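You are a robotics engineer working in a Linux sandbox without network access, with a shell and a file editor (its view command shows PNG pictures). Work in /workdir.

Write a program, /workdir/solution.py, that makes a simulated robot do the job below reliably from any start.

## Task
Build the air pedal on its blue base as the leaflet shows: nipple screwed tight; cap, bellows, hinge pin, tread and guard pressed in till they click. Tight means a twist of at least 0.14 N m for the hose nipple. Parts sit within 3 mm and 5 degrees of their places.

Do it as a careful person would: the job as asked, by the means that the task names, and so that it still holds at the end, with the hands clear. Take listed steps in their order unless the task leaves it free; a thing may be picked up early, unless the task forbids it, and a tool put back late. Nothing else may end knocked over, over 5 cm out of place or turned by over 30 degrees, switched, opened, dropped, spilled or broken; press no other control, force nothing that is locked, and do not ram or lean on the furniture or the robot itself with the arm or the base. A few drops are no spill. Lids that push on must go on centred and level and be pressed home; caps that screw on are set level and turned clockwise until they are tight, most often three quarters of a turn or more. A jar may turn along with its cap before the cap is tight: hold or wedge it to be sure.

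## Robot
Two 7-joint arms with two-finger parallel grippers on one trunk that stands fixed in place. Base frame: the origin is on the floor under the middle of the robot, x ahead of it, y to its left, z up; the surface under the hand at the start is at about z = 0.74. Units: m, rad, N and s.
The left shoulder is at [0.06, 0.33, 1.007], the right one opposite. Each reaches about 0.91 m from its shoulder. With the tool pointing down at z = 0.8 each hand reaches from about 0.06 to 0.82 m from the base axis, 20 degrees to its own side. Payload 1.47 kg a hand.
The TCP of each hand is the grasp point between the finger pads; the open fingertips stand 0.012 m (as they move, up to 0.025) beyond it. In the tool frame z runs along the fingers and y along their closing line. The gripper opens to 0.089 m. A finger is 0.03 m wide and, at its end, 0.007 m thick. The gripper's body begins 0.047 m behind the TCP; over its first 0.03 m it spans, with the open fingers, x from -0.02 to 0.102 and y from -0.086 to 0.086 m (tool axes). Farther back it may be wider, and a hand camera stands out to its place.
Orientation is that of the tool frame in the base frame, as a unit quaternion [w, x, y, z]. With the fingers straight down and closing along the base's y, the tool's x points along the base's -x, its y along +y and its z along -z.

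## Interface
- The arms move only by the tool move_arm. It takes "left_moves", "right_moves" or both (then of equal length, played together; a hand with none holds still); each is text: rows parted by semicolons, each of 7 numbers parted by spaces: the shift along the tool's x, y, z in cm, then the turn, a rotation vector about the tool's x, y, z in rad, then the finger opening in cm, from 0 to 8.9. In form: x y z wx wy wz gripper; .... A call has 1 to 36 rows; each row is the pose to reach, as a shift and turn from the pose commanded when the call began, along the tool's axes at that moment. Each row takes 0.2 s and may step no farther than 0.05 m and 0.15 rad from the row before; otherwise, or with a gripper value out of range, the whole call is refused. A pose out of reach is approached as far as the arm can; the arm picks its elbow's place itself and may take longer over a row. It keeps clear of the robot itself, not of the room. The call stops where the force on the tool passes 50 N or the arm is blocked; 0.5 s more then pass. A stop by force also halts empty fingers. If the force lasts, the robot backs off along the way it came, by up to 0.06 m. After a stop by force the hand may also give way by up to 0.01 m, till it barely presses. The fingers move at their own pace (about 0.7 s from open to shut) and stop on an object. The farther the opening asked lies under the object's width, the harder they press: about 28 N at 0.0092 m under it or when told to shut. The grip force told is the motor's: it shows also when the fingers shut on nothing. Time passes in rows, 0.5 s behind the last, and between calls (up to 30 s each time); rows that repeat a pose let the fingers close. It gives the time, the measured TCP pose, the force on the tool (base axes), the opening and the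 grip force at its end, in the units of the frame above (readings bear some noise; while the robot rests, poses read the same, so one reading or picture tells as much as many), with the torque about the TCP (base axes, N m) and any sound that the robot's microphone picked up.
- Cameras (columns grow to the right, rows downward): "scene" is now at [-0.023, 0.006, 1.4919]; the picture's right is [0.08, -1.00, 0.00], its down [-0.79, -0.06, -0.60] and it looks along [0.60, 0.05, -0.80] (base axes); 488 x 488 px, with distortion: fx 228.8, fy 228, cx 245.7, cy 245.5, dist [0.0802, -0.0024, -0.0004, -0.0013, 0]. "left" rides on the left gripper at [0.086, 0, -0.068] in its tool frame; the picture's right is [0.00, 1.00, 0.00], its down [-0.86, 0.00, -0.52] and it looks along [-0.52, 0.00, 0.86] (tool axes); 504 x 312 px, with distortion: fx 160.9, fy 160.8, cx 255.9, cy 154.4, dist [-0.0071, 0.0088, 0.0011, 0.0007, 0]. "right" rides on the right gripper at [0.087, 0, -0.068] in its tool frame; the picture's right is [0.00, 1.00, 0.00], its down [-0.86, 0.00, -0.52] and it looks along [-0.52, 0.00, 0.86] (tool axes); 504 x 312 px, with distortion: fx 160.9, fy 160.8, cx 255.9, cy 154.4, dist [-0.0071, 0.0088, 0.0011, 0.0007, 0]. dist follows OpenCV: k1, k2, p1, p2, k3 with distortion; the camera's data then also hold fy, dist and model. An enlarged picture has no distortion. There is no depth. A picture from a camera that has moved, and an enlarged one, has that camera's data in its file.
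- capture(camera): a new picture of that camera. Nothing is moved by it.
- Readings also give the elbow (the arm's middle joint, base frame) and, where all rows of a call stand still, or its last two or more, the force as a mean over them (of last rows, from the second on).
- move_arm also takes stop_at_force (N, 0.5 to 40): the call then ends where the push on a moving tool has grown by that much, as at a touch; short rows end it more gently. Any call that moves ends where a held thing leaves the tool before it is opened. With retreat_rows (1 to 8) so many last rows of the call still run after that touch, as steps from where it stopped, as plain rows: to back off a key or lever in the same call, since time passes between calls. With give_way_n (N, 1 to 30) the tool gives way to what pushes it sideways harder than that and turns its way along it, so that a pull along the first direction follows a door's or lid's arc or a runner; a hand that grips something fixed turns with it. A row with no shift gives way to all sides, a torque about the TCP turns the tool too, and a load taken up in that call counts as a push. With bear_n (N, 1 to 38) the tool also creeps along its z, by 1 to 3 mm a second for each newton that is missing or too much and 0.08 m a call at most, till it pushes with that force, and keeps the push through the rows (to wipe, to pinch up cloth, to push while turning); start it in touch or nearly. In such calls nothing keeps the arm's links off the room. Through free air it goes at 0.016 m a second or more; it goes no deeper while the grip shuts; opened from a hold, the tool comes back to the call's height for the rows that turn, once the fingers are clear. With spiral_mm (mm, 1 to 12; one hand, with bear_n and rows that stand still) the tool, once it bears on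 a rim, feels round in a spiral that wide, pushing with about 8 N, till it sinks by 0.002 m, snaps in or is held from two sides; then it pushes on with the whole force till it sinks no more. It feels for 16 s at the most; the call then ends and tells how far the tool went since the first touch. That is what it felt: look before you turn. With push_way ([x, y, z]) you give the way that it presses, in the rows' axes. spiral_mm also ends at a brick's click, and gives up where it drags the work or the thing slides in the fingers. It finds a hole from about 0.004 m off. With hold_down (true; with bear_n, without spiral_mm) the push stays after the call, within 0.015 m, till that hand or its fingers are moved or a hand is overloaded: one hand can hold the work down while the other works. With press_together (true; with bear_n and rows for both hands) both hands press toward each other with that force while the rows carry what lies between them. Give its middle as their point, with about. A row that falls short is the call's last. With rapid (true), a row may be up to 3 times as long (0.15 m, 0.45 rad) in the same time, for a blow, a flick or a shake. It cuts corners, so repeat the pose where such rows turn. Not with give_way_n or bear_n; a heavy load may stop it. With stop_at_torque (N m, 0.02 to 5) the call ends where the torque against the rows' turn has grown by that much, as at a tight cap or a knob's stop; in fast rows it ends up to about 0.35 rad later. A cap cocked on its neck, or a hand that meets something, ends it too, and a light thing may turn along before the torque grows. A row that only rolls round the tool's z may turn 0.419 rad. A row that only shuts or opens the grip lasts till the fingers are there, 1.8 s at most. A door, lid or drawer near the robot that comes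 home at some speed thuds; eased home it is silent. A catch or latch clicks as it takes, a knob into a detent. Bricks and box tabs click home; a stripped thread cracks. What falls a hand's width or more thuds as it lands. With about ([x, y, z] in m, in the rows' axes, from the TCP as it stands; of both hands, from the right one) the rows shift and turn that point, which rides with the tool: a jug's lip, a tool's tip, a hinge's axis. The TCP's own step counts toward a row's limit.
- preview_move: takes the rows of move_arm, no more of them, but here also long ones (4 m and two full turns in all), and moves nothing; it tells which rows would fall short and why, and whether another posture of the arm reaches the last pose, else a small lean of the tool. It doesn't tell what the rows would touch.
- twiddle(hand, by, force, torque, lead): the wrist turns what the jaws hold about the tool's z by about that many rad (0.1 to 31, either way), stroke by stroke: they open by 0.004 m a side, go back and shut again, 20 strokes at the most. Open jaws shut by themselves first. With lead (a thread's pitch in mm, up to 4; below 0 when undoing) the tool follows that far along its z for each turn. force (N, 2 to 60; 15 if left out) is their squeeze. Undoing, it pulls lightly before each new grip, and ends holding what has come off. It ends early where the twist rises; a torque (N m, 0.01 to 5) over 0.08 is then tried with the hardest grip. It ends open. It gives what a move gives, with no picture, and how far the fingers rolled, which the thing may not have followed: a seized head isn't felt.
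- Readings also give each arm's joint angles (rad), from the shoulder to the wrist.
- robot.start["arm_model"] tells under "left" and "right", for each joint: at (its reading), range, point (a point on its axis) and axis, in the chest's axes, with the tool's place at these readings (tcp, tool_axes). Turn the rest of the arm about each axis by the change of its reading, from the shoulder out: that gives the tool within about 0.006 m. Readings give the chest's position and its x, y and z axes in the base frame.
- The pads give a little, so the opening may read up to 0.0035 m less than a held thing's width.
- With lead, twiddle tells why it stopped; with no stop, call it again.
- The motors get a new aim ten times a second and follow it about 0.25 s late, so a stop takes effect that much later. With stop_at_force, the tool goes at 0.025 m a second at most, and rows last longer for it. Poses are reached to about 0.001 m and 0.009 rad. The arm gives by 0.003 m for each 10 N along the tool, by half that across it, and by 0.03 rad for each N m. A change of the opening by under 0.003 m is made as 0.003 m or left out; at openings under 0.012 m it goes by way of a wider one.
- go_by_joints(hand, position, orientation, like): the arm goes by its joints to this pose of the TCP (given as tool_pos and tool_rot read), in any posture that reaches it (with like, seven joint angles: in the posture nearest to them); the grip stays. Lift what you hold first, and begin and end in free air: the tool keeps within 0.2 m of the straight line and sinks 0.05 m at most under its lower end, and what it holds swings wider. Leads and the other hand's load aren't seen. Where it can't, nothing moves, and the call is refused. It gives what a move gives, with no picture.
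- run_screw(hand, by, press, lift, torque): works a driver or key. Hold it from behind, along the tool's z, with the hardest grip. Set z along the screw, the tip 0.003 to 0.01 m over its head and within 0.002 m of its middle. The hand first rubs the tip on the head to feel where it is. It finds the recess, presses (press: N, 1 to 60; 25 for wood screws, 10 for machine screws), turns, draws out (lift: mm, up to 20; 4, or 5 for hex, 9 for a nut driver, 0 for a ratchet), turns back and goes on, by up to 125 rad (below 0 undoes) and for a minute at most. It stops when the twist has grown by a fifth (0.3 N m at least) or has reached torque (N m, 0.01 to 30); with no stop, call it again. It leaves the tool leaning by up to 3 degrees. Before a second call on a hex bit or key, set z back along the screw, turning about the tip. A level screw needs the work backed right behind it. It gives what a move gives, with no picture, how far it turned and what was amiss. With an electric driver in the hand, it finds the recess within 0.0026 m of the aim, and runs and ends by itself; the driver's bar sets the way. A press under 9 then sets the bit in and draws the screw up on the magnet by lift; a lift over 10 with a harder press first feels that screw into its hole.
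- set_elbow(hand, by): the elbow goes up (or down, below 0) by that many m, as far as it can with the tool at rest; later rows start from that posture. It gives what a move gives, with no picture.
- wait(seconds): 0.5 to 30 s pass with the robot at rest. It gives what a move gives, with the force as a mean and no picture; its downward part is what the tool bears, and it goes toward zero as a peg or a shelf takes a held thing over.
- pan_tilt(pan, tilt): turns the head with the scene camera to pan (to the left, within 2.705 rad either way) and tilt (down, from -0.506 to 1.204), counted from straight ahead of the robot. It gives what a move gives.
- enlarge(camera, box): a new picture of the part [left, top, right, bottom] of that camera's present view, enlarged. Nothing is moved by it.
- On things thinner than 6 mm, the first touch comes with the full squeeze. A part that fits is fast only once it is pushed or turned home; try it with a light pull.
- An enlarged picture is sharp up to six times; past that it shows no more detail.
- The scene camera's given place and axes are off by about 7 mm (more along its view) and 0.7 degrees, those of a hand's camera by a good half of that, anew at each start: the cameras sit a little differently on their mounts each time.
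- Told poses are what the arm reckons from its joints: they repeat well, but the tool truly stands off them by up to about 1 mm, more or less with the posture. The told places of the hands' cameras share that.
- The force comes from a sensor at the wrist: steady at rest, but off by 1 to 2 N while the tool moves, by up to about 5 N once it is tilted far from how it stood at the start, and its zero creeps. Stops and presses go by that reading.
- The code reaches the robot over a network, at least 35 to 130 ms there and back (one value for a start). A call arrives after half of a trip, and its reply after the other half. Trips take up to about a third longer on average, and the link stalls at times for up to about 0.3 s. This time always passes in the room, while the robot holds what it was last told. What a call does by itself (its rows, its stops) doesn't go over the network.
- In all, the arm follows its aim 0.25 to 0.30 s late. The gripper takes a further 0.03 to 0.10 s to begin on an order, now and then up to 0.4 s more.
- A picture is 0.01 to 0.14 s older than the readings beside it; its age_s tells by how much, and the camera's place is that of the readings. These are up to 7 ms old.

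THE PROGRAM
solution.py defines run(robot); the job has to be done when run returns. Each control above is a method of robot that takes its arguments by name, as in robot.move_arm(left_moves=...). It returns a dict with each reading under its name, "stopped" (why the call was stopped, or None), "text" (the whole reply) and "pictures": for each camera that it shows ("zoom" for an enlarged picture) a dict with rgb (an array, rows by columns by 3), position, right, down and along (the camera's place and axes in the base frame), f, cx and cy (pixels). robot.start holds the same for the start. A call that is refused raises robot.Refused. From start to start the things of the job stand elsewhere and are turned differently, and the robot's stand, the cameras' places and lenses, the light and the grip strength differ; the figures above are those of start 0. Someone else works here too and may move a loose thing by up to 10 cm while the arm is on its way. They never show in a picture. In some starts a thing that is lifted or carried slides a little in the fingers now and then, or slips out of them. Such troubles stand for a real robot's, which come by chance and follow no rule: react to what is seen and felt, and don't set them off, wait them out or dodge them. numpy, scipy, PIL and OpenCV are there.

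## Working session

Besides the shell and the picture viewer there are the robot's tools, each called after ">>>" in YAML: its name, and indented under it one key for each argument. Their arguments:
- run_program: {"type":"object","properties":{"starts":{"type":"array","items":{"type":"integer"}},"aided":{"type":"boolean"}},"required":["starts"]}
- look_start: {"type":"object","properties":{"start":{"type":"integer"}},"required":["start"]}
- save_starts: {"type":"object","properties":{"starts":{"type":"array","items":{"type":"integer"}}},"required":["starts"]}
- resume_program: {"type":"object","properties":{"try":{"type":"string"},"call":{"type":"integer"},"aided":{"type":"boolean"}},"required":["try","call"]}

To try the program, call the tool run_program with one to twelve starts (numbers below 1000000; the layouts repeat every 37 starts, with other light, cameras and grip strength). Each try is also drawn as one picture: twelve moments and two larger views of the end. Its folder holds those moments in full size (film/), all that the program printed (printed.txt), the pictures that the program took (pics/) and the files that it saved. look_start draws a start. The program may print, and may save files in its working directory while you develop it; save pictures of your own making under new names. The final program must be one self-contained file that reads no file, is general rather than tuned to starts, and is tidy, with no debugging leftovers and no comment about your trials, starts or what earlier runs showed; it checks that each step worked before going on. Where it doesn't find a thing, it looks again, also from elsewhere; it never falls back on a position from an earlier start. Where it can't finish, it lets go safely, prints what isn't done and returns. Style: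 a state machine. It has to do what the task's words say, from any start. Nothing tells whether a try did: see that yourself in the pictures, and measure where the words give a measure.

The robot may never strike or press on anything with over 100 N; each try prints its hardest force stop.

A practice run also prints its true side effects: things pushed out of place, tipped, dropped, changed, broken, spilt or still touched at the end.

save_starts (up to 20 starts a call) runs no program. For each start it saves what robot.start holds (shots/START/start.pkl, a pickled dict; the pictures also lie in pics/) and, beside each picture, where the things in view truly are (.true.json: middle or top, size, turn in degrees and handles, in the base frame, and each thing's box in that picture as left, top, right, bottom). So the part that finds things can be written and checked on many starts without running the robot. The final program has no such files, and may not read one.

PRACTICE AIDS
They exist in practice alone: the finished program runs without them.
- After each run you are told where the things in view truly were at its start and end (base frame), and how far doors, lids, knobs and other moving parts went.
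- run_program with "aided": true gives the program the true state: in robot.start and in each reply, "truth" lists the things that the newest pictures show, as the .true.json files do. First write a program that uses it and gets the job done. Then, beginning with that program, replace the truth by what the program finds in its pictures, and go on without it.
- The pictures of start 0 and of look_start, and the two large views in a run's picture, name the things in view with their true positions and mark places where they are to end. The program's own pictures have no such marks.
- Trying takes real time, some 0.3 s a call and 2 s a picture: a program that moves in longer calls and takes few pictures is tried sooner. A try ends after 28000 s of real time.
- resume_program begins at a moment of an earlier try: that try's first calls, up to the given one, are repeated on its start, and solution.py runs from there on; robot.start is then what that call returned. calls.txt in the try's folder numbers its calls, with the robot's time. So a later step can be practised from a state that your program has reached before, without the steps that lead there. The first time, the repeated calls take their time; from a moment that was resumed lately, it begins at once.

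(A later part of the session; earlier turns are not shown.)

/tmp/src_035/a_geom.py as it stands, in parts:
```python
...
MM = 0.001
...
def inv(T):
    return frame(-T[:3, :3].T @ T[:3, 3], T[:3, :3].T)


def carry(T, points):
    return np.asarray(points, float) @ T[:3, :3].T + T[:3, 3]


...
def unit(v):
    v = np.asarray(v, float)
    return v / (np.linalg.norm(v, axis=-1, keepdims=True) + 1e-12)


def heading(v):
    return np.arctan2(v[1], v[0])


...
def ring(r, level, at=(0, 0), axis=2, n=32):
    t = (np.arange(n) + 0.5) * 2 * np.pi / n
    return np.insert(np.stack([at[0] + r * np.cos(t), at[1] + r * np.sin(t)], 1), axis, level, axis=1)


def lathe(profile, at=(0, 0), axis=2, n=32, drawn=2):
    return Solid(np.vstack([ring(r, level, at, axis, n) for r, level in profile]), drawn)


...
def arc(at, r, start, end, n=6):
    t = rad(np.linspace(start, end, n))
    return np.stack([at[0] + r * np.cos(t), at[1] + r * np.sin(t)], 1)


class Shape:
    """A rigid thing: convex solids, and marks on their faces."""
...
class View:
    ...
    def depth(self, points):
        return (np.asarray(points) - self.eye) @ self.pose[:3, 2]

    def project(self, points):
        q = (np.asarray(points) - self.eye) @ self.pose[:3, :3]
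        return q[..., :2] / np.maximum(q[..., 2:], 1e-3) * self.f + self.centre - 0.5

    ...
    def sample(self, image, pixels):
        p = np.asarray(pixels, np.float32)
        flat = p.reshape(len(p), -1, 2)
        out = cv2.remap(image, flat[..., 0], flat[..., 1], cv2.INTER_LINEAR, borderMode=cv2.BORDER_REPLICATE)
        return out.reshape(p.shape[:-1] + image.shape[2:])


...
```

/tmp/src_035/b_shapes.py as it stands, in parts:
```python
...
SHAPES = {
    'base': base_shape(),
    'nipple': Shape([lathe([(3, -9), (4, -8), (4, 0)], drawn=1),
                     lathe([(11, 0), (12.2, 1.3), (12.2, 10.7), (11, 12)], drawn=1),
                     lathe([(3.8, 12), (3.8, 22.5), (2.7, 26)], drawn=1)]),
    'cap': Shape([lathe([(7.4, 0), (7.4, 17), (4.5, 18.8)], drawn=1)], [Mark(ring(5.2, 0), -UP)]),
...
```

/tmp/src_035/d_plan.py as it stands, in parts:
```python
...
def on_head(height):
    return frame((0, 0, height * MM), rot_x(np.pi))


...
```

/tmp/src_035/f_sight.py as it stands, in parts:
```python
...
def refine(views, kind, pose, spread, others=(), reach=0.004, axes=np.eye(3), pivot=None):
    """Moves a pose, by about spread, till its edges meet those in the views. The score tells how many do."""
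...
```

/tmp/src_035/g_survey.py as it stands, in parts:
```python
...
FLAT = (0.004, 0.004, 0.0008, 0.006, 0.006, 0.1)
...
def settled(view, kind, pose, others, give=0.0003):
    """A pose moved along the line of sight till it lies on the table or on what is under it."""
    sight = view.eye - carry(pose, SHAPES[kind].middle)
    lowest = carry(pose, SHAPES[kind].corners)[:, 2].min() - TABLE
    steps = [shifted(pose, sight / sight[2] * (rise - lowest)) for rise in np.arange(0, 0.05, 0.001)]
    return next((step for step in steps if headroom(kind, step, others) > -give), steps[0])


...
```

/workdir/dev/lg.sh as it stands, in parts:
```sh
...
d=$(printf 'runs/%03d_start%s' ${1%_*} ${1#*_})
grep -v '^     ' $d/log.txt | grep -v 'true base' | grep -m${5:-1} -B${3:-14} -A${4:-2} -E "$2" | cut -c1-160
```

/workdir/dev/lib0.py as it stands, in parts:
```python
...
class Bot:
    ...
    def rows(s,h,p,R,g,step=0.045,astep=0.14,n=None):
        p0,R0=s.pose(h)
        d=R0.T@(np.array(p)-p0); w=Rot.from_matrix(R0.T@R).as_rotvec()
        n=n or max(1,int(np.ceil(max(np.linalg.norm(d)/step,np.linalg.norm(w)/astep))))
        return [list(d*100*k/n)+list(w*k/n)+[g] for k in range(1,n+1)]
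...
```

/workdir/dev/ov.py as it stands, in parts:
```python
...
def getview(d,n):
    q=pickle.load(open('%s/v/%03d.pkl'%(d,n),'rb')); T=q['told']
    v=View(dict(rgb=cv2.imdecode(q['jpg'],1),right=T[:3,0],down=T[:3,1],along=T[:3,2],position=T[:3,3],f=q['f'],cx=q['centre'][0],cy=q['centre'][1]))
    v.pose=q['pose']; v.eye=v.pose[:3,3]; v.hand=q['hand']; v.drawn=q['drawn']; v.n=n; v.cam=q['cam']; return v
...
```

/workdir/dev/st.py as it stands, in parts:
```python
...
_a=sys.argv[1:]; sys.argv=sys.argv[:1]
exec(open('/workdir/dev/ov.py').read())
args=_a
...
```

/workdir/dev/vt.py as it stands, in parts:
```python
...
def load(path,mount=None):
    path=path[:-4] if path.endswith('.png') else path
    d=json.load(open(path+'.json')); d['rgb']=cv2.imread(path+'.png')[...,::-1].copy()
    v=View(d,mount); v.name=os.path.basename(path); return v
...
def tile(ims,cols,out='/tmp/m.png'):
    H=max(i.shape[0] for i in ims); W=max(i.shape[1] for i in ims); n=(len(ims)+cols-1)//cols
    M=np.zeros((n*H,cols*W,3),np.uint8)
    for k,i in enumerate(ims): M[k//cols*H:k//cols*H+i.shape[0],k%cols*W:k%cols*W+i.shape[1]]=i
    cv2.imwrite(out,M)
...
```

View /tmp/m.png

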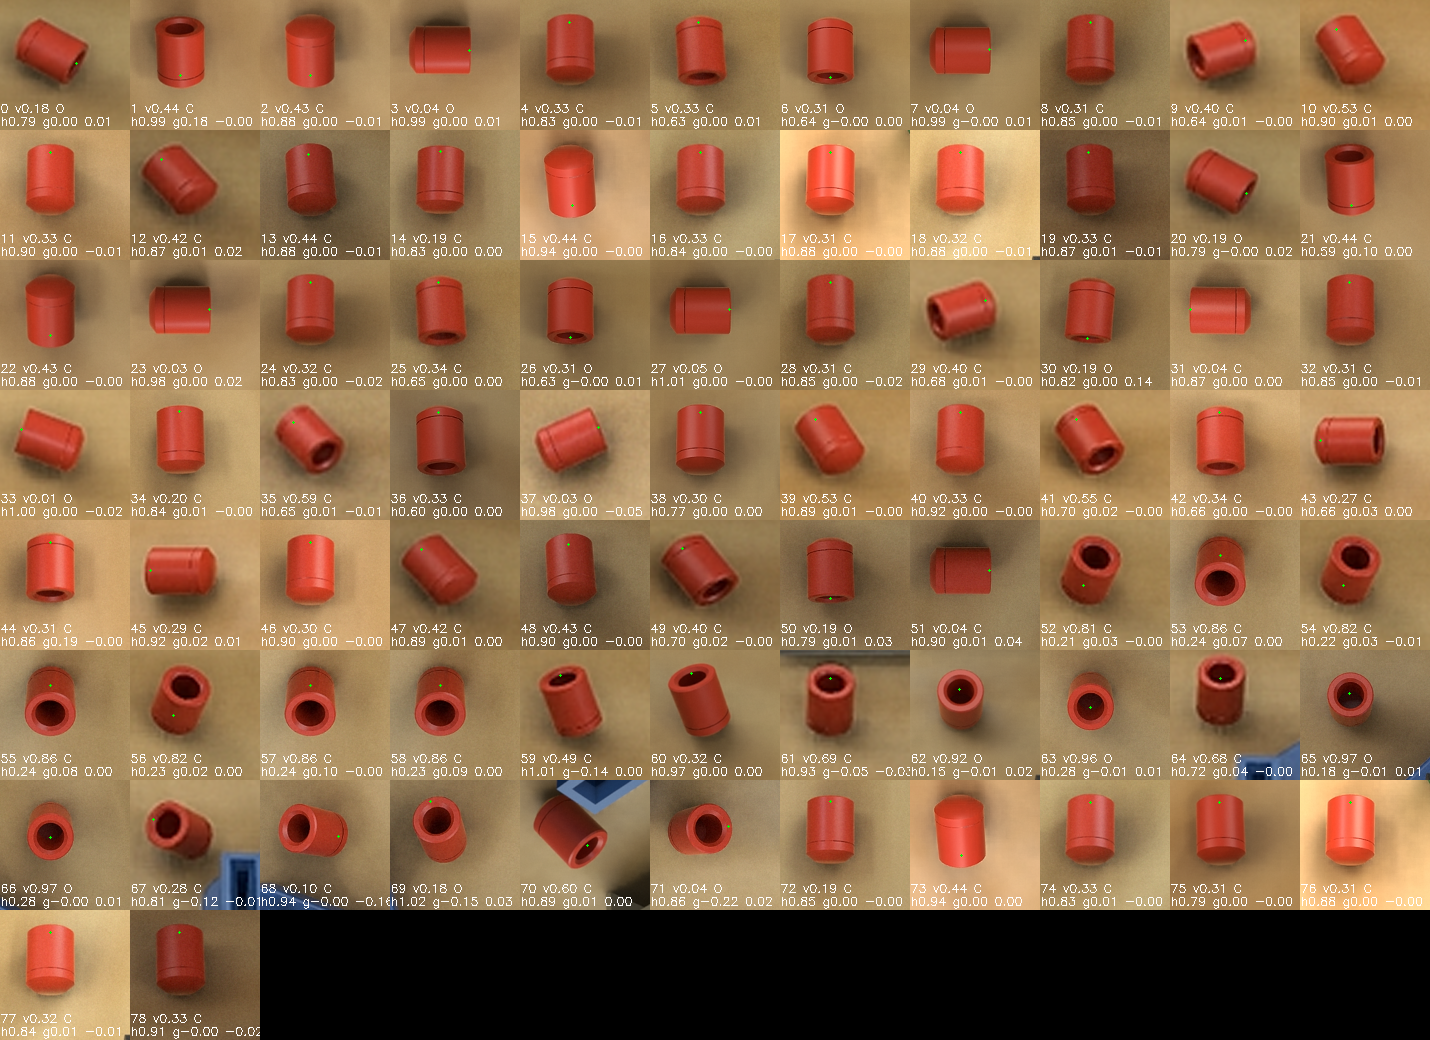

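```bash
cd /workdir; cat > /tmp/cap.py <<'E'
import sys; sys.argv=sys.argv[:1]
exec(open('/workdir/dev/ov.py').read())
import re
SHAPES['cap']=Shape([lathe([(7.4, 0), (7.4, 16.8), (4.5, 18.8)], drawn=1)])
def shading(view, pose):
    """How well the dark places on a cap agree with where its hole and its groove should show."""
    eye = carry(inv(pose), view.eye)
    size = int(0.012 * view.f / view.depth(pose[:3, 3])) | 1
    dark = cv2.morphologyEx(np.log(view.smooth[..., 0] + 10), cv2.MORPH_BLACKHAT, np.ones((size, size)))
    sight = heading(eye)
    def tone(points):
        return view.sample(view.smooth, view.project(carry(pose, points * MM))[None])[0].sum(1)
    wall = np.array([tone(np.insert(arc((0, 0), 7.4, np.degrees(sight) - 40, np.degrees(sight) + 40, 15), 2, z, axis=1)).mean() for z in np.arange(1,16.5,0.2)])
    return wall
def cue(view,pose):
    eye = carry(inv(pose), view.eye)
    def tone(points):
        return view.sample(view.smooth, view.project(carry(pose, points * MM))[None])[0].sum(1)
    side=np.degrees(heading(eye))
    wall = np.array([tone(np.insert(arc((0, 0), 7.4, side - 40, side + 40, 15), 2, z, axis=1)).mean() for z in np.arange(12,16.1,0.2)])
    groove = np.max(1 - wall[4:-4] / np.minimum(wall[:-8], wall[8:]))
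    hole = 1 - np.percentile(tone(np.vstack([ring(r, 0) for r in (1, 2.5, 4)])), 15) / np.median(wall) if unit(eye)[2] < -0.1 else 0
    return groove, hole, 12.8+0.2*np.argmax(1 - wall[4:-4] / np.minimum(wall[:-8], wall[8:]))
ims=[]; rows=[]
for d in sorted(glob.glob('runs/03[45]_*')):
    for m in re.finditer(r'seek v(\d+) (\w+) cap',open(d+'/log.txt').read()):
        n=int(m.group(1))
        try: v=getview(d,n)
        except Exception: continue
        if '035_start21' in d and n>66: continue
        if v.cam=='scene' and n<25 and not '035' in d: continue
        pose=[x for x in v.drawn if x[0]=='seek'][0][2]
        hyp=[]
        for p in (pose,pose@on_head(17.5)):
            if abs(p[2,2])>0.9: p=settled(v,'cap',p,())
            f=refine([v],'cap',p,FLAT,(),0.002); hyp.append((cue(v,f.pose),f))
        hyp.sort(key=lambda h:-(3*h[0][0]+h[0][1])); pose=hyp[0][1].pose
        c=v.project(carry(pose,SHAPES['cap'].middle)); px=v.depth(pose[:3,3])/v.f
        h=0.016/px
        M=np.float32([[50/h,0,50-c[0]*50/h],[0,50/h,50-c[1]*50/h]])
        im=cv2.warpAffine(v.rgb[...,::-1],M,(130,130),flags=cv2.INTER_CUBIC)
        o=(v.project(pose[:3,3])-c)*50/h+50
        cv2.circle(im,(int(o[0]),int(o[1])),2,(0,255,0),-1)
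        k=len(ims)
        for j,(q,f) in enumerate(hyp): cv2.putText(im,'g%.2f h%.2f s%.2f'%(q[0],q[1],f.score),(0,112+13*j),0,0.38,(255,255,255),1)
        cv2.putText(im,str(k),(0,10),0,0.38,(255,255,255),1)
        ims.append(im); rows.append(round(float(hyp[0][0][2]),1))
tile(ims,11)
print(rows)
E
python3 /tmp/cap.py
```

```text
[14.2, 15.0, 14.2, 14.0, 14.2, 14.2, 14.2, 13.4, 12.8, 15.2, 14.0, 13.8, 14.0, 14.0, 14.0, 15.0, 14.2, 14.2, 13.4, 14.2, 13.2, 14.4, 14.2, 14.2, 14.2, 13.6, 13.8, 14.2, 14.2, 14.0, 14.2, 14.2, 14.2, 14.4, 14.2, 14.2, 14.2, 14.8, 15.0, 14.6, 14.2, 14.2, 14.2, 13.6, 14.0, 15.2, 15.0, 14.2, 14.2, 14.2, 14.4, 14.2, 14.2, 14.2, 14.4, 14.2, 14.2, 14.0, 14.2, 13.6, 14.8, 13.2, 14.2, 14.2, 13.6, 13.2, 14.0, 14.0, 13.2]
```

View /tmp/m.png

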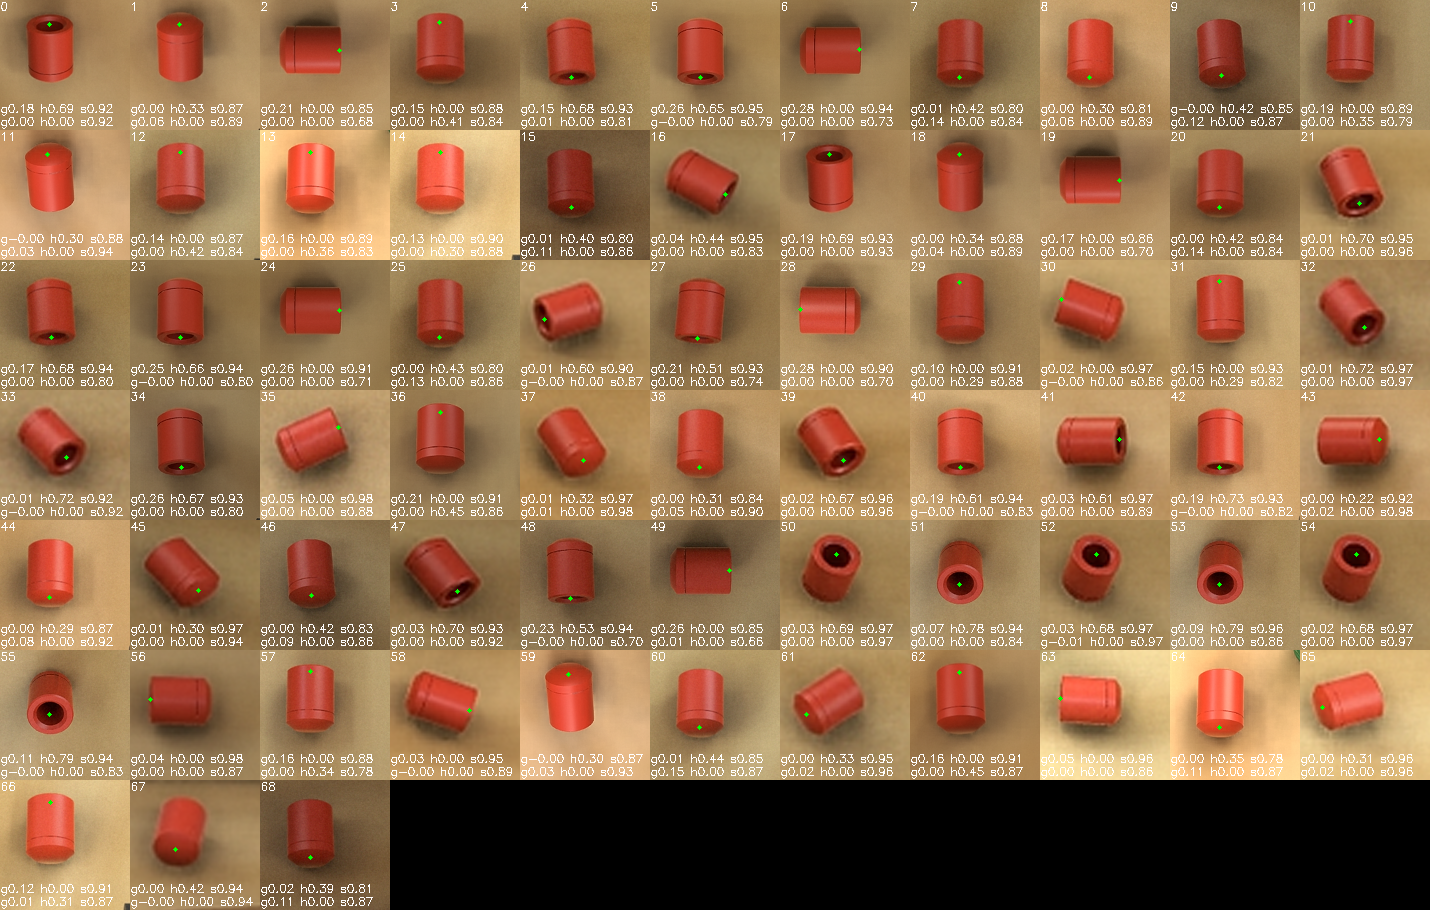

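```bash
cd /workdir; grep -E "seek v[0-9]+ \w+ (tread|rest) |take_state tread|SETBACK" runs/035_start12/log.txt | head -24 | cut -c1-150; echo; grep -E "seek v[0-9]+ \w+ (tread|rest) |take_state tread|SETBACK" runs/035_start2/log.txt | cut -c1-150 | tail -22; grep -h "true tread" runs/035_start12/log.txt | head -3; grep -h "true tread" runs/035_start2/log.txt | head -12
```

```text
   seek v14 scene rest 0.36 at [1007.9 291.2 747.9] moved [2.6 2.0 -0.1][0.0 0.0 9.4]
   seek v15 scene rest 0.34 at [486.1 210.7 748.0] moved [-0.4 1.8 0.0][0.0 0.0 -5.3]
   seek v16 scene rest 0.31 at [870.4 -404.5 748.1] moved [1.1 4.7 0.1][0.0 0.0 12.5]
   seek v19 scene tread 1.00 at [521.5 222.1 745.0] moved [0.7 1.2 0.1][-0.0 0.0 -5.7]
!! SETBACK the nipple does not go in
!! SETBACK the cap has slipped out
   refine v84 take_state treadle 0.72 [-0.1 0.0 0.1][-0.0 -0.0 0.0]
   refine v84 take_state treadle 0.73 [-0.0 0.0 0.1][-0.1 -0.1 0.0]
   seek v96 left tread 0.96 at [511.6 210.9 744.6] moved [-9.9 -11.1 -0.4][0.1 0.0 0.6]
   refine v97 take_state tread 0.66 [1.1 0.1 1.3][-0.3 -0.2 0.0]
   refine v97 take_state tread 0.45 [1.1 0.2 1.4][-0.3 -0.1 0.0]
!! SETBACK the fingers met something short of the tread
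   seek v100 scene tread 1.00 at [521.5 222.1 745.0] moved [0.6 1.2 0.1][-0.0 0.0 -5.7]
   seek v101 left tread 0.96 at [511.5 211.1 744.7] moved [-9.9 -11.0 -0.3][0.1 0.0 0.6]
   refine v102 take_state tread 0.66 [1.3 0.1 1.2][-0.2 -0.1 -0.0]
   refine v102 take_state tread 0.42 [1.3 0.1 1.3][-0.2 -0.1 -0.0]
!! SETBACK the fingers met something short of the tread
   seek v105 scene tread 0.99 at [521.5 222.1 745.0] moved [0.6 1.2 0.1][-0.0 0.0 -5.7]
   seek v106 left tread 0.93 at [511.5 211.0 744.7] moved [-10.0 -11.1 -0.3][0.1 0.0 0.6]
   refine v107 take_state tread 0.66 [1.3 0.3 1.1][-0.2 -0.1 0.1]
   refine v107 take_state tread 0.44 [1.2 0.4 1.2][-0.2 -0.1 0.1]
!! SETBACK the fingers met something short of the tread
   seek v110 scene tread 1.00 at [522.2 220.7 744.9] moved [1.4 -0.2 -0.0][-0.0 0.0 -5.5]
   seek v111 left tread 0.96 at [511.5 211.2 744.6] moved [-10.7 -9.5 -0.3][0.1 0.0 0.4]

   seek v14 scene rest 0.57 at [566.3 138.9 748.1] moved [1.0 1.3 0.1][0.1 -0.0 -2.7]
   seek v15 scene rest 0.28 at [923.7 -456.3 748.1] moved [6.7 -0.1 0.1][0.0 0.0 -6.0]
   seek v18 scene tread 1.01 at [488.6 146.2 757.3] moved [-10.8 -1.6 12.4][-9.1 -16.2 -7.1]
!! SETBACK the right arm was stopped: stopped in row 6 (right hand): the held thing left the tool; the commanded pose is now the measured one
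!! SETBACK the cap does not go in
!! SETBACK the cap has slipped out
   refine v83 take_state treadle 0.90 [0.0 -0.1 -0.2][-0.0 0.0 -0.0]
   refine v83 take_state treadle 0.90 [0.0 -0.1 -0.1][-0.0 0.0 -0.0]
   seek v95 right tread 0.96 at [487.6 146.9 749.4] moved [-0.9 0.7 -7.8][5.8 3.5 3.3]
   refine v96 take_state tread 0.69 [-0.2 0.2 -0.1][0.0 0.3 -0.1]
   refine v96 take_state tread 0.66 [-0.3 0.2 -0.1][0.1 0.2 -0.1]
!! SETBACK the tread does not go in
   seek v101 scene tread 1.12 at [509.4 -215.2 744.7] moved [1.1 -1.0 -0.2][0.0 0.2 -0.2]
   seek v102 right tread 1.22 at [511.0 -215.1 744.2] moved [1.6 0.1 -0.5][-0.1 -0.2 -0.2]
   refine v103 take_state tread 0.96 [-0.2 0.4 -0.1][0.0 -0.0 0.0]
   refine v103 take_state tread 0.88 [-0.1 0.4 -0.1][0.0 0.0 0.0]
    ~ true treadle [706.0 124.0 753.0] yaw -108.0 tilt 0 mine [707.1 125.3 752.9]
    ~ true treadle [706.0 124.0 753.0] yaw -108.0 tilt 0 mine [704.6 124.3 753.0]
    ~ true treadle [621.0 3.0 835.0] yaw -89.0 tilt 0 mine [620.2 2.0 834.4]
    ~ true treadle [718.0 70.0 753.0] yaw -93.0 tilt 0 mine [721.4 71.8 752.9]
    ~ true treadle [718.0 70.0 753.0] yaw -93.0 tilt 0 mine [718.1 70.2 753.6]
    ~ true treadle [672.0 -49.0 834.0] yaw -90.0 tilt 0 mine [671.9 -48.3 835.1]
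    ~ true treadle [671.0 -49.0 805.0] yaw -90.0 tilt 0 mine [670.8 -49.2 805.3]
    ~ true treadle [672.0 -50.0 772.0] yaw -89.0 tilt 0 mine [671.7 -49.8 772.2]
    ~ true tread [493.0 144.0 753.0] yaw 71.0 tilt 13 mine [488.6 146.2 757.3]
    ~ true tread [493.0 144.0 753.0] yaw 71.0 tilt 13 mine [487.6 146.9 749.4]
    ~ true tread [672.0 -45.0 826.0] yaw -91.0 tilt 2 mine [679.5 -44.6 825.6]
    ~ true tread [671.0 -45.0 794.0] yaw -91.0 tilt 2 mine [678.0 -44.0 793.5]
    ~ true tread [510.0 -217.0 746.0] yaw 0.0 tilt 0 mine [509.4 -215.2 744.7]
    ~ true tread [510.0 -217.0 746.0] yaw 0.0 tilt 0 mine [511.0 -215.1 744.2]
    ~ true tread [680.0 -45.0 827.0] yaw 89.0 tilt 0 mine [678.6 -43.9 825.4]
```

```bash
cd /workdir; python3 dev/ov.py 35_12 3 0.9 19 96 97 35_2:18 95 96; grep -h "true" runs/035_start12/log.txt | grep -v "base\|treadle\|nipple\|cap\|spring\|pin\|bell" | head -3;  python3 - <<'E'
import json,glob
for s in range(37):
    f=glob.glob(f'/workdir/shots/{s}/pics/*scene*.true.json')
    if not f: print(s,'none'); continue
    t=json.load(open(f[0])); t=t if isinstance(t,list) else t.get('things',t)
    if s==0: print([x['name'] for x in t])
    print(s,[(x['name'][:8],x['centre'][2],x.get('tilt')) for x in t if x['name'] in('ribbed tread','pedal treadle','toe guard','hinge pin','hose nipple','dust cap','air bellows','return spring') and (x.get('tilt') not in (0,90) or x['name']=='ribbed tread')])
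E
```

```text
    ~ true tread [512.0 216.0 759.0] yaw -156.0 tilt 0 mine [521.5 222.1 745.0]
    ~ true tread [512.0 216.0 759.0] yaw -156.0 tilt 0 mine [511.6 210.9 744.6]
    ~ true tread [512.0 216.0 759.0] yaw -156.0 tilt 0 mine [521.5 222.1 745.0]
['return spring', 'return spring', 'pedal treadle', 'hose nipple', 'dust cap', 'air bellows', 'hinge pin', 'ribbed tread', 'toe guard', 'tread rest', 'pedal base', 'pedal parts board', 'shaft cap']
0 [('ribbed t', 0.746, 0)]
1 [('ribbed t', 0.752, 10)]
2 [('ribbed t', 0.753, 13)]
3 [('ribbed t', 0.746, 0)]
4 [('ribbed t', 0.753, 12)]
5 [('ribbed t', 0.746, 0)]
6 [('ribbed t', 0.746, 0)]
7 [('ribbed t', 0.758, 17)]
8 [('ribbed t', 0.746, 0)]
9 [('ribbed t', 0.746, 0)]
10 [('ribbed t', 0.753, 15)]
11 [('ribbed t', 0.746, 0)]
12 [('ribbed t', 0.759, 0)]
13 [('ribbed t', 0.746, 0)]
14 [('ribbed t', 0.746, 0)]
15 [('ribbed t', 0.746, 0)]
16 [('ribbed t', 0.746, 0)]
17 [('ribbed t', 0.757, 20)]
18 [('ribbed t', 0.755, 20)]
19 [('ribbed t', 0.746, 0)]
20 [('ribbed t', 0.746, 0)]
21 [('ribbed t', 0.746, 0)]
22 [('ribbed t', 0.746, 0)]
23 [('ribbed t', 0.757, 17)]
24 [('ribbed t', 0.746, 0)]
25 [('ribbed t', 0.746, 0)]
26 [('ribbed t', 0.759, 0)]
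27 [('ribbed t', 0.746, 0)]
28 [('ribbed t', 0.746, 0)]
29 [('ribbed t', 0.752, 11)]
30 [('ribbed t', 0.746, 0)]
31 [('ribbed t', 0.746, 0)]
32 [('ribbed t', 0.749, 7)]
33 [('ribbed t', 0.746, 0)]
34 [('ribbed t', 0.746, 0)]
35 [('ribbed t', 0.759, 0)]
36 [('ribbed t', 0.752, 11)]
```

View /tmp/m.png

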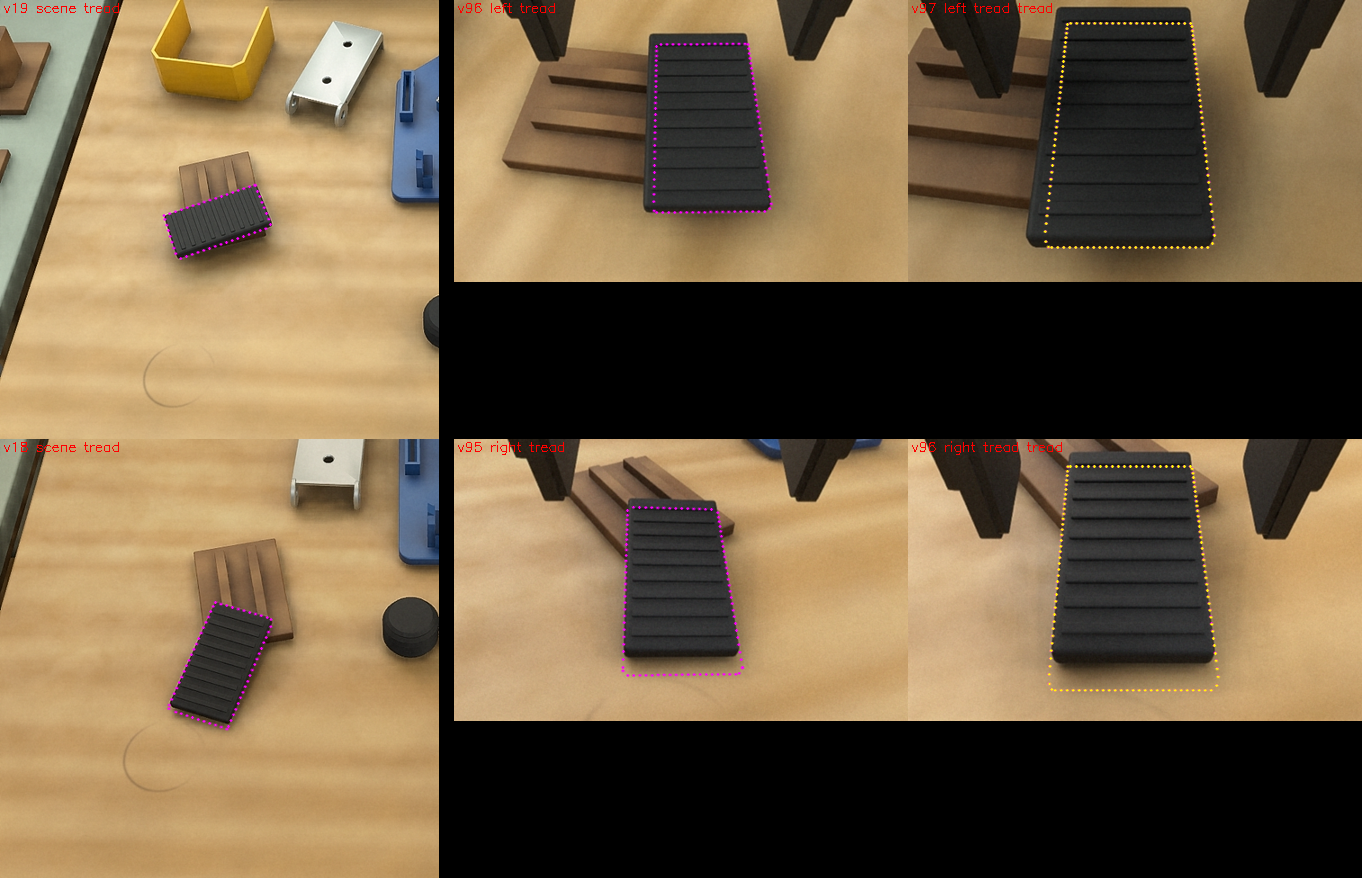

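```bash
cd /workdir; for s in 3 10 16 33; do echo "== $s"; awk '/step 8 guard/{f=1} f' runs/035_start$s/log.txt | grep -E "^   (base|load|short)|true base|SETBACK|^SEAT|^CONF|^FAST" | cut -c1-150 | head -16; done; python3 - <<'E'
import json,glob,numpy as np,collections
P=collections.defaultdict(list)
for s in range(37):
    t=json.load(open(glob.glob(f'/workdir/shots/{s}/pics/*scene*.true.json')[0])); t=t if isinstance(t,list) else t.get('things',t)
    b=[x for x in t if x['name']=='pedal base']
    for x in t: P[x['name']].append(x['centre'])
for k,v in P.items(): print(k,len(v),np.min(v,0),np.max(v,0))
E
```

```text
== 3
   base v93 scene [0.74] at [644.6 104.0 740.1] -0.7 moved [0.7 1.3 0.3][0.2 0.0 0.4]
    ~ true base [644.0 103.0 763.0] yaw -91.0 tilt 0 
    ~ true base [644.0 103.0 763.0] yaw -91.0 tilt 0 
    ~ true base [644.0 103.0 763.0] yaw -91.0 tilt 0 
SEAT step 8 guard  [calls 450 views 99 real 1262s] l tilt 46 yaw -150 camv
    ~ true base [644.0 103.0 763.0] yaw -91.0 tilt 0 
   load v99 guard 0.89/0.89 in tool [0.3 -1.4 0.8][-0.1 -0.1 0.1]
   base v99 left [0.57] at [644.4 103.0 740.0] -1.1 moved [-0.2 -1.0 -0.1][-0.1 0.1 -0.4]
    ~ true base [644.0 103.0 763.0] yaw -91.0 tilt 0 
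   load v100 guard 0.90/0.90 in tool [0.4 -0.2 -0.4][-0.0 0.0 0.1]
   base v100 left [0.53 0.56 0.50 0.39] at [633.5 103.4 740.0] -1.2 moved [-10.9 0.4 0.1][0.0 -0.0 -0.1]
    ~ true base [644.0 103.0 763.0] yaw -91.0 tilt 0 
   load v101 guard 0.88/0.88 in tool [-0.3 0.4 0.1][-0.1 0.0 -0.0]
   base v101 left [0.46 0.66 0.50 0.48] at [622.3 103.5 740.0] -1.1 moved [-11.1 0.1 -0.1][-0.0 -0.0 0.1]
    ~ true base [644.0 103.0 763.0] yaw -91.0 tilt 0 
   load v102 guard 0.90/0.90 in tool [0.2 -0.3 0.1][0.0 -0.1 0.0]
== 10
   base v88 scene [0.76] at [691.9 -50.2 740.2] -1.4 moved [-0.5 -0.7 0.2][0.2 -0.0 0.1]
    ~ true base [693.0 -50.0 763.0] yaw -91.0 tilt 0 
    ~ true base [693.0 -50.0 763.0] yaw -91.0 tilt 0 
SEAT step 8 guard  [calls 477 views 92 real 1211s] l tilt 45 yaw -73 camv
    ~ true base [693.0 -50.0 763.0] yaw -91.0 tilt 0 
   load v92 guard 0.86/0.86 in tool [0.3 -0.4 -0.2][-0.1 -0.0 0.0]
   base v92 left [0.54 0.75 0.14 0.61] at [674.5 -48.3 739.9] -0.1 moved [-17.3 2.0 -0.3][-0.1 0.0 1.3]
    ~ true base [693.0 -50.0 763.0] yaw -91.0 tilt 0 
   load v93 guard 0.87/0.87 in tool [-0.3 0.1 0.0][-0.1 0.1 -0.1]
   base v93 left [0.30 0.47 0.46 0.33] at [694.2 -48.9 740.1] -0.5 moved [19.7 -0.7 0.2][0.0 0.0 -0.4]
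    ~ true base [693.0 -50.0 763.0] yaw -91.0 tilt 0 
   load v94 guard 0.83/0.83 in tool [0.1 -0.5 -0.2][0.1 -0.1 -0.0]
   base v94 left [0.50 0.18 0.45 0.15] at [698.2 -49.3 739.8] -0.8 moved [4.0 -0.4 -0.2][0.0 -0.1 -0.3]
    ~ true base [693.0 -50.0 763.0] yaw -91.0 tilt 0 
   load v95 guard 0.85/0.85 in tool [-0.0 0.6 -0.0][0.0 0.1 0.1]
   base v95 left [0.44 0.27 0.39 0.14] at [698.2 -49.3 740.0] -0.8 moved [0.0 -0.0 0.2][0.0 0.1 0.0]
== 16
   base v94 scene [0.78] at [645.6 53.0 740.1] -1.1 moved [1.3 -0.1 0.3][-0.0 -0.0 0.3]
    ~ true base [644.0 53.0 763.0] yaw -91.0 tilt 0 
    ~ true base [644.0 53.0 763.0] yaw -91.0 tilt 0 
    ~ true base [644.0 53.0 763.0] yaw -91.0 tilt 0 
    ~ true base [644.0 53.0 763.0] yaw -91.0 tilt 0 
SEAT step 8 guard  [calls 523 views 100 real 1393s] l tilt 46 yaw -150 camv
    ~ true base [644.0 53.0 763.0] yaw -91.0 tilt 0 
   load v100 guard 0.83/0.83 in tool [0.6 -0.5 0.7][-0.1 -0.3 0.4]
   base v100 left [0.53 0.58 0.42 0.52] at [634.6 53.8 740.1] -1.2 moved [-10.9 0.8 0.0][-0.0 0.1 -0.2]
    ~ true base [644.0 53.0 763.0] yaw -91.0 tilt 0 
   load v101 guard 0.88/0.88 in tool [-0.1 0.1 -0.0][-0.1 -0.0 -0.1]
   base v101 left [0.41 0.41 0.36 0.35] at [634.6 53.8 740.0] -1.2 moved [-0.0 0.0 -0.1][-0.0 -0.0 0.0]
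!! SETBACK the base is not where it was
   base v102 scene [0.48 0.79 0.76 0.76] at [645.7 53.0 740.1] -1.1 moved [11.0 -0.9 0.1][0.1 -0.1 0.2]
    ~ true base [644.0 53.0 763.0] yaw -91.0 tilt 0 
    ~ true base [644.0 53.0 763.0] yaw -91.0 tilt 0 
== 33
   base v89 scene [0.76] at [593.7 50.9 740.0] -0.6 moved [0.0 0.4 0.2][0.0 -0.1 -0.1]
    ~ true base [594.0 52.0 763.0] yaw -91.0 tilt 0 
    ~ true base [594.0 52.0 763.0] yaw -91.0 tilt 0 
SEAT step 8 guard  [calls 487 views 95 real 1354s] l tilt 0 yaw 149 camv
!! SETBACK the left arm was stopped: stopped (left hand): the held thing left the tool; the commanded pose is now the measured one
   base v95 scene [0.75] at [593.6 51.0 740.0] -0.6 moved [-0.0 0.1 0.0][0.0 0.0 0.0]
    ~ true base [594.0 52.0 763.0] yaw -91.0 tilt 0 
    ~ true base [594.0 52.0 763.0] yaw -91.0 tilt 0 
SEAT step 8 guard  [calls 500 views 100 real 1390s] l tilt 45 yaw 39 camv
    ~ true base [594.0 52.0 763.0] yaw -91.0 tilt 0 
   load v100 guard 0.78/0.78 in tool [-0.1 0.3 0.6][-0.1 -0.1 0.0]
   base v100 left [0.62] at [595.1 51.4 739.9] -0.6 moved [1.4 0.4 -0.2][-0.0 0.1 0.0]
    ~ true base [594.0 52.0 763.0] yaw -91.0 tilt 0 
   load v101 guard 0.83/0.83 in tool [0.1 0.0 -0.2][0.0 -0.0 0.1]
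   base v101 left [0.37 0.10 0.47 0.30] at [602.3 53.8 740.0] 2.7 moved [7.2 2.4 0.1][0.0 -0.0 3.3]
    ~ true base [594.0 52.0 763.0] yaw -91.0 tilt 0 
return spring 74 [ 0.393 -0.473  0.748] [0.839 0.159 0.755]
pedal treadle 37 [0.402 0.035 0.753] [0.856 0.405 0.753]
hose nipple 37 [ 0.459 -0.421  0.752] [0.84  0.095 0.761]
dust cap 37 [ 0.391 -0.465  0.747] [0.825 0.116 0.747]
air bellows 37 [ 0.368 -0.281  0.755] [0.785 0.346 0.755]
hinge pin 37 [ 0.51  -0.306  0.757] [ 0.755 -0.106  0.757]
ribbed tread 37 [ 0.356 -0.049  0.746] [0.801 0.359 0.759]
toe guard 37 [0.43  0.01  0.765] [0.851 0.447 0.788]
tread rest 36 [0.411 0.105 0.748] [0.64  0.335 0.748]
pedal base 33 [ 0.594 -0.1    0.763] [0.694 0.1   0.763]
pedal parts board 28 [ 0.54  -0.312  0.75 ] [ 0.758 -0.118  0.75 ]
shaft cap 24 [0.532 0.414 0.756] [0.632 0.564 0.756]
belt pulley 19 [0.403 0.455 0.749] [0.503 0.605 0.749]
motor armature 19 [0.66  0.43  0.854] [0.76  0.58  0.854]
shaft collar 13 [0.532 0.468 0.756] [0.632 0.618 0.756]
green motor wire 12 [ 0.576 -0.609  0.748] [ 0.676 -0.409  0.748]
black motor wire 9 [ 0.598 -0.625  0.75 ] [ 0.698 -0.475  0.75 ]
green spade terminal 4 [ 0.559 -0.686  0.743] [ 0.609 -0.536  0.743]
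white motor wire 4 [ 0.619 -0.641  0.753] [ 0.719 -0.49   0.753]
bench motor cord 3 [ 0.751 -0.459  0.753] [ 0.851 -0.359  0.753]
carbon brush 7 [0.47  0.491 0.756] [0.57  0.591 0.756]
armature block 1 [0.71 0.53 0.77] [0.71 0.53 0.77]
black spade terminal 1 [ 0.649 -0.536  0.743] [ 0.649 -0.536  0.743]
white spade terminal 1 [ 0.689 -0.536  0.743] [ 0.689 -0.536  0.743]
leaflet 1 [ 0.841 -0.224  0.873] [ 0.841 -0.224  0.873]
bearing board 2 [0.55  0.495 0.75 ] [0.55  0.545 0.75 ]
```

```bash
cd /workdir; python3 dev/ov.py 35_3 3 0.9 99 100 35_10:92 93 35_16:100 35_33:101
```

```text
(no output)
```

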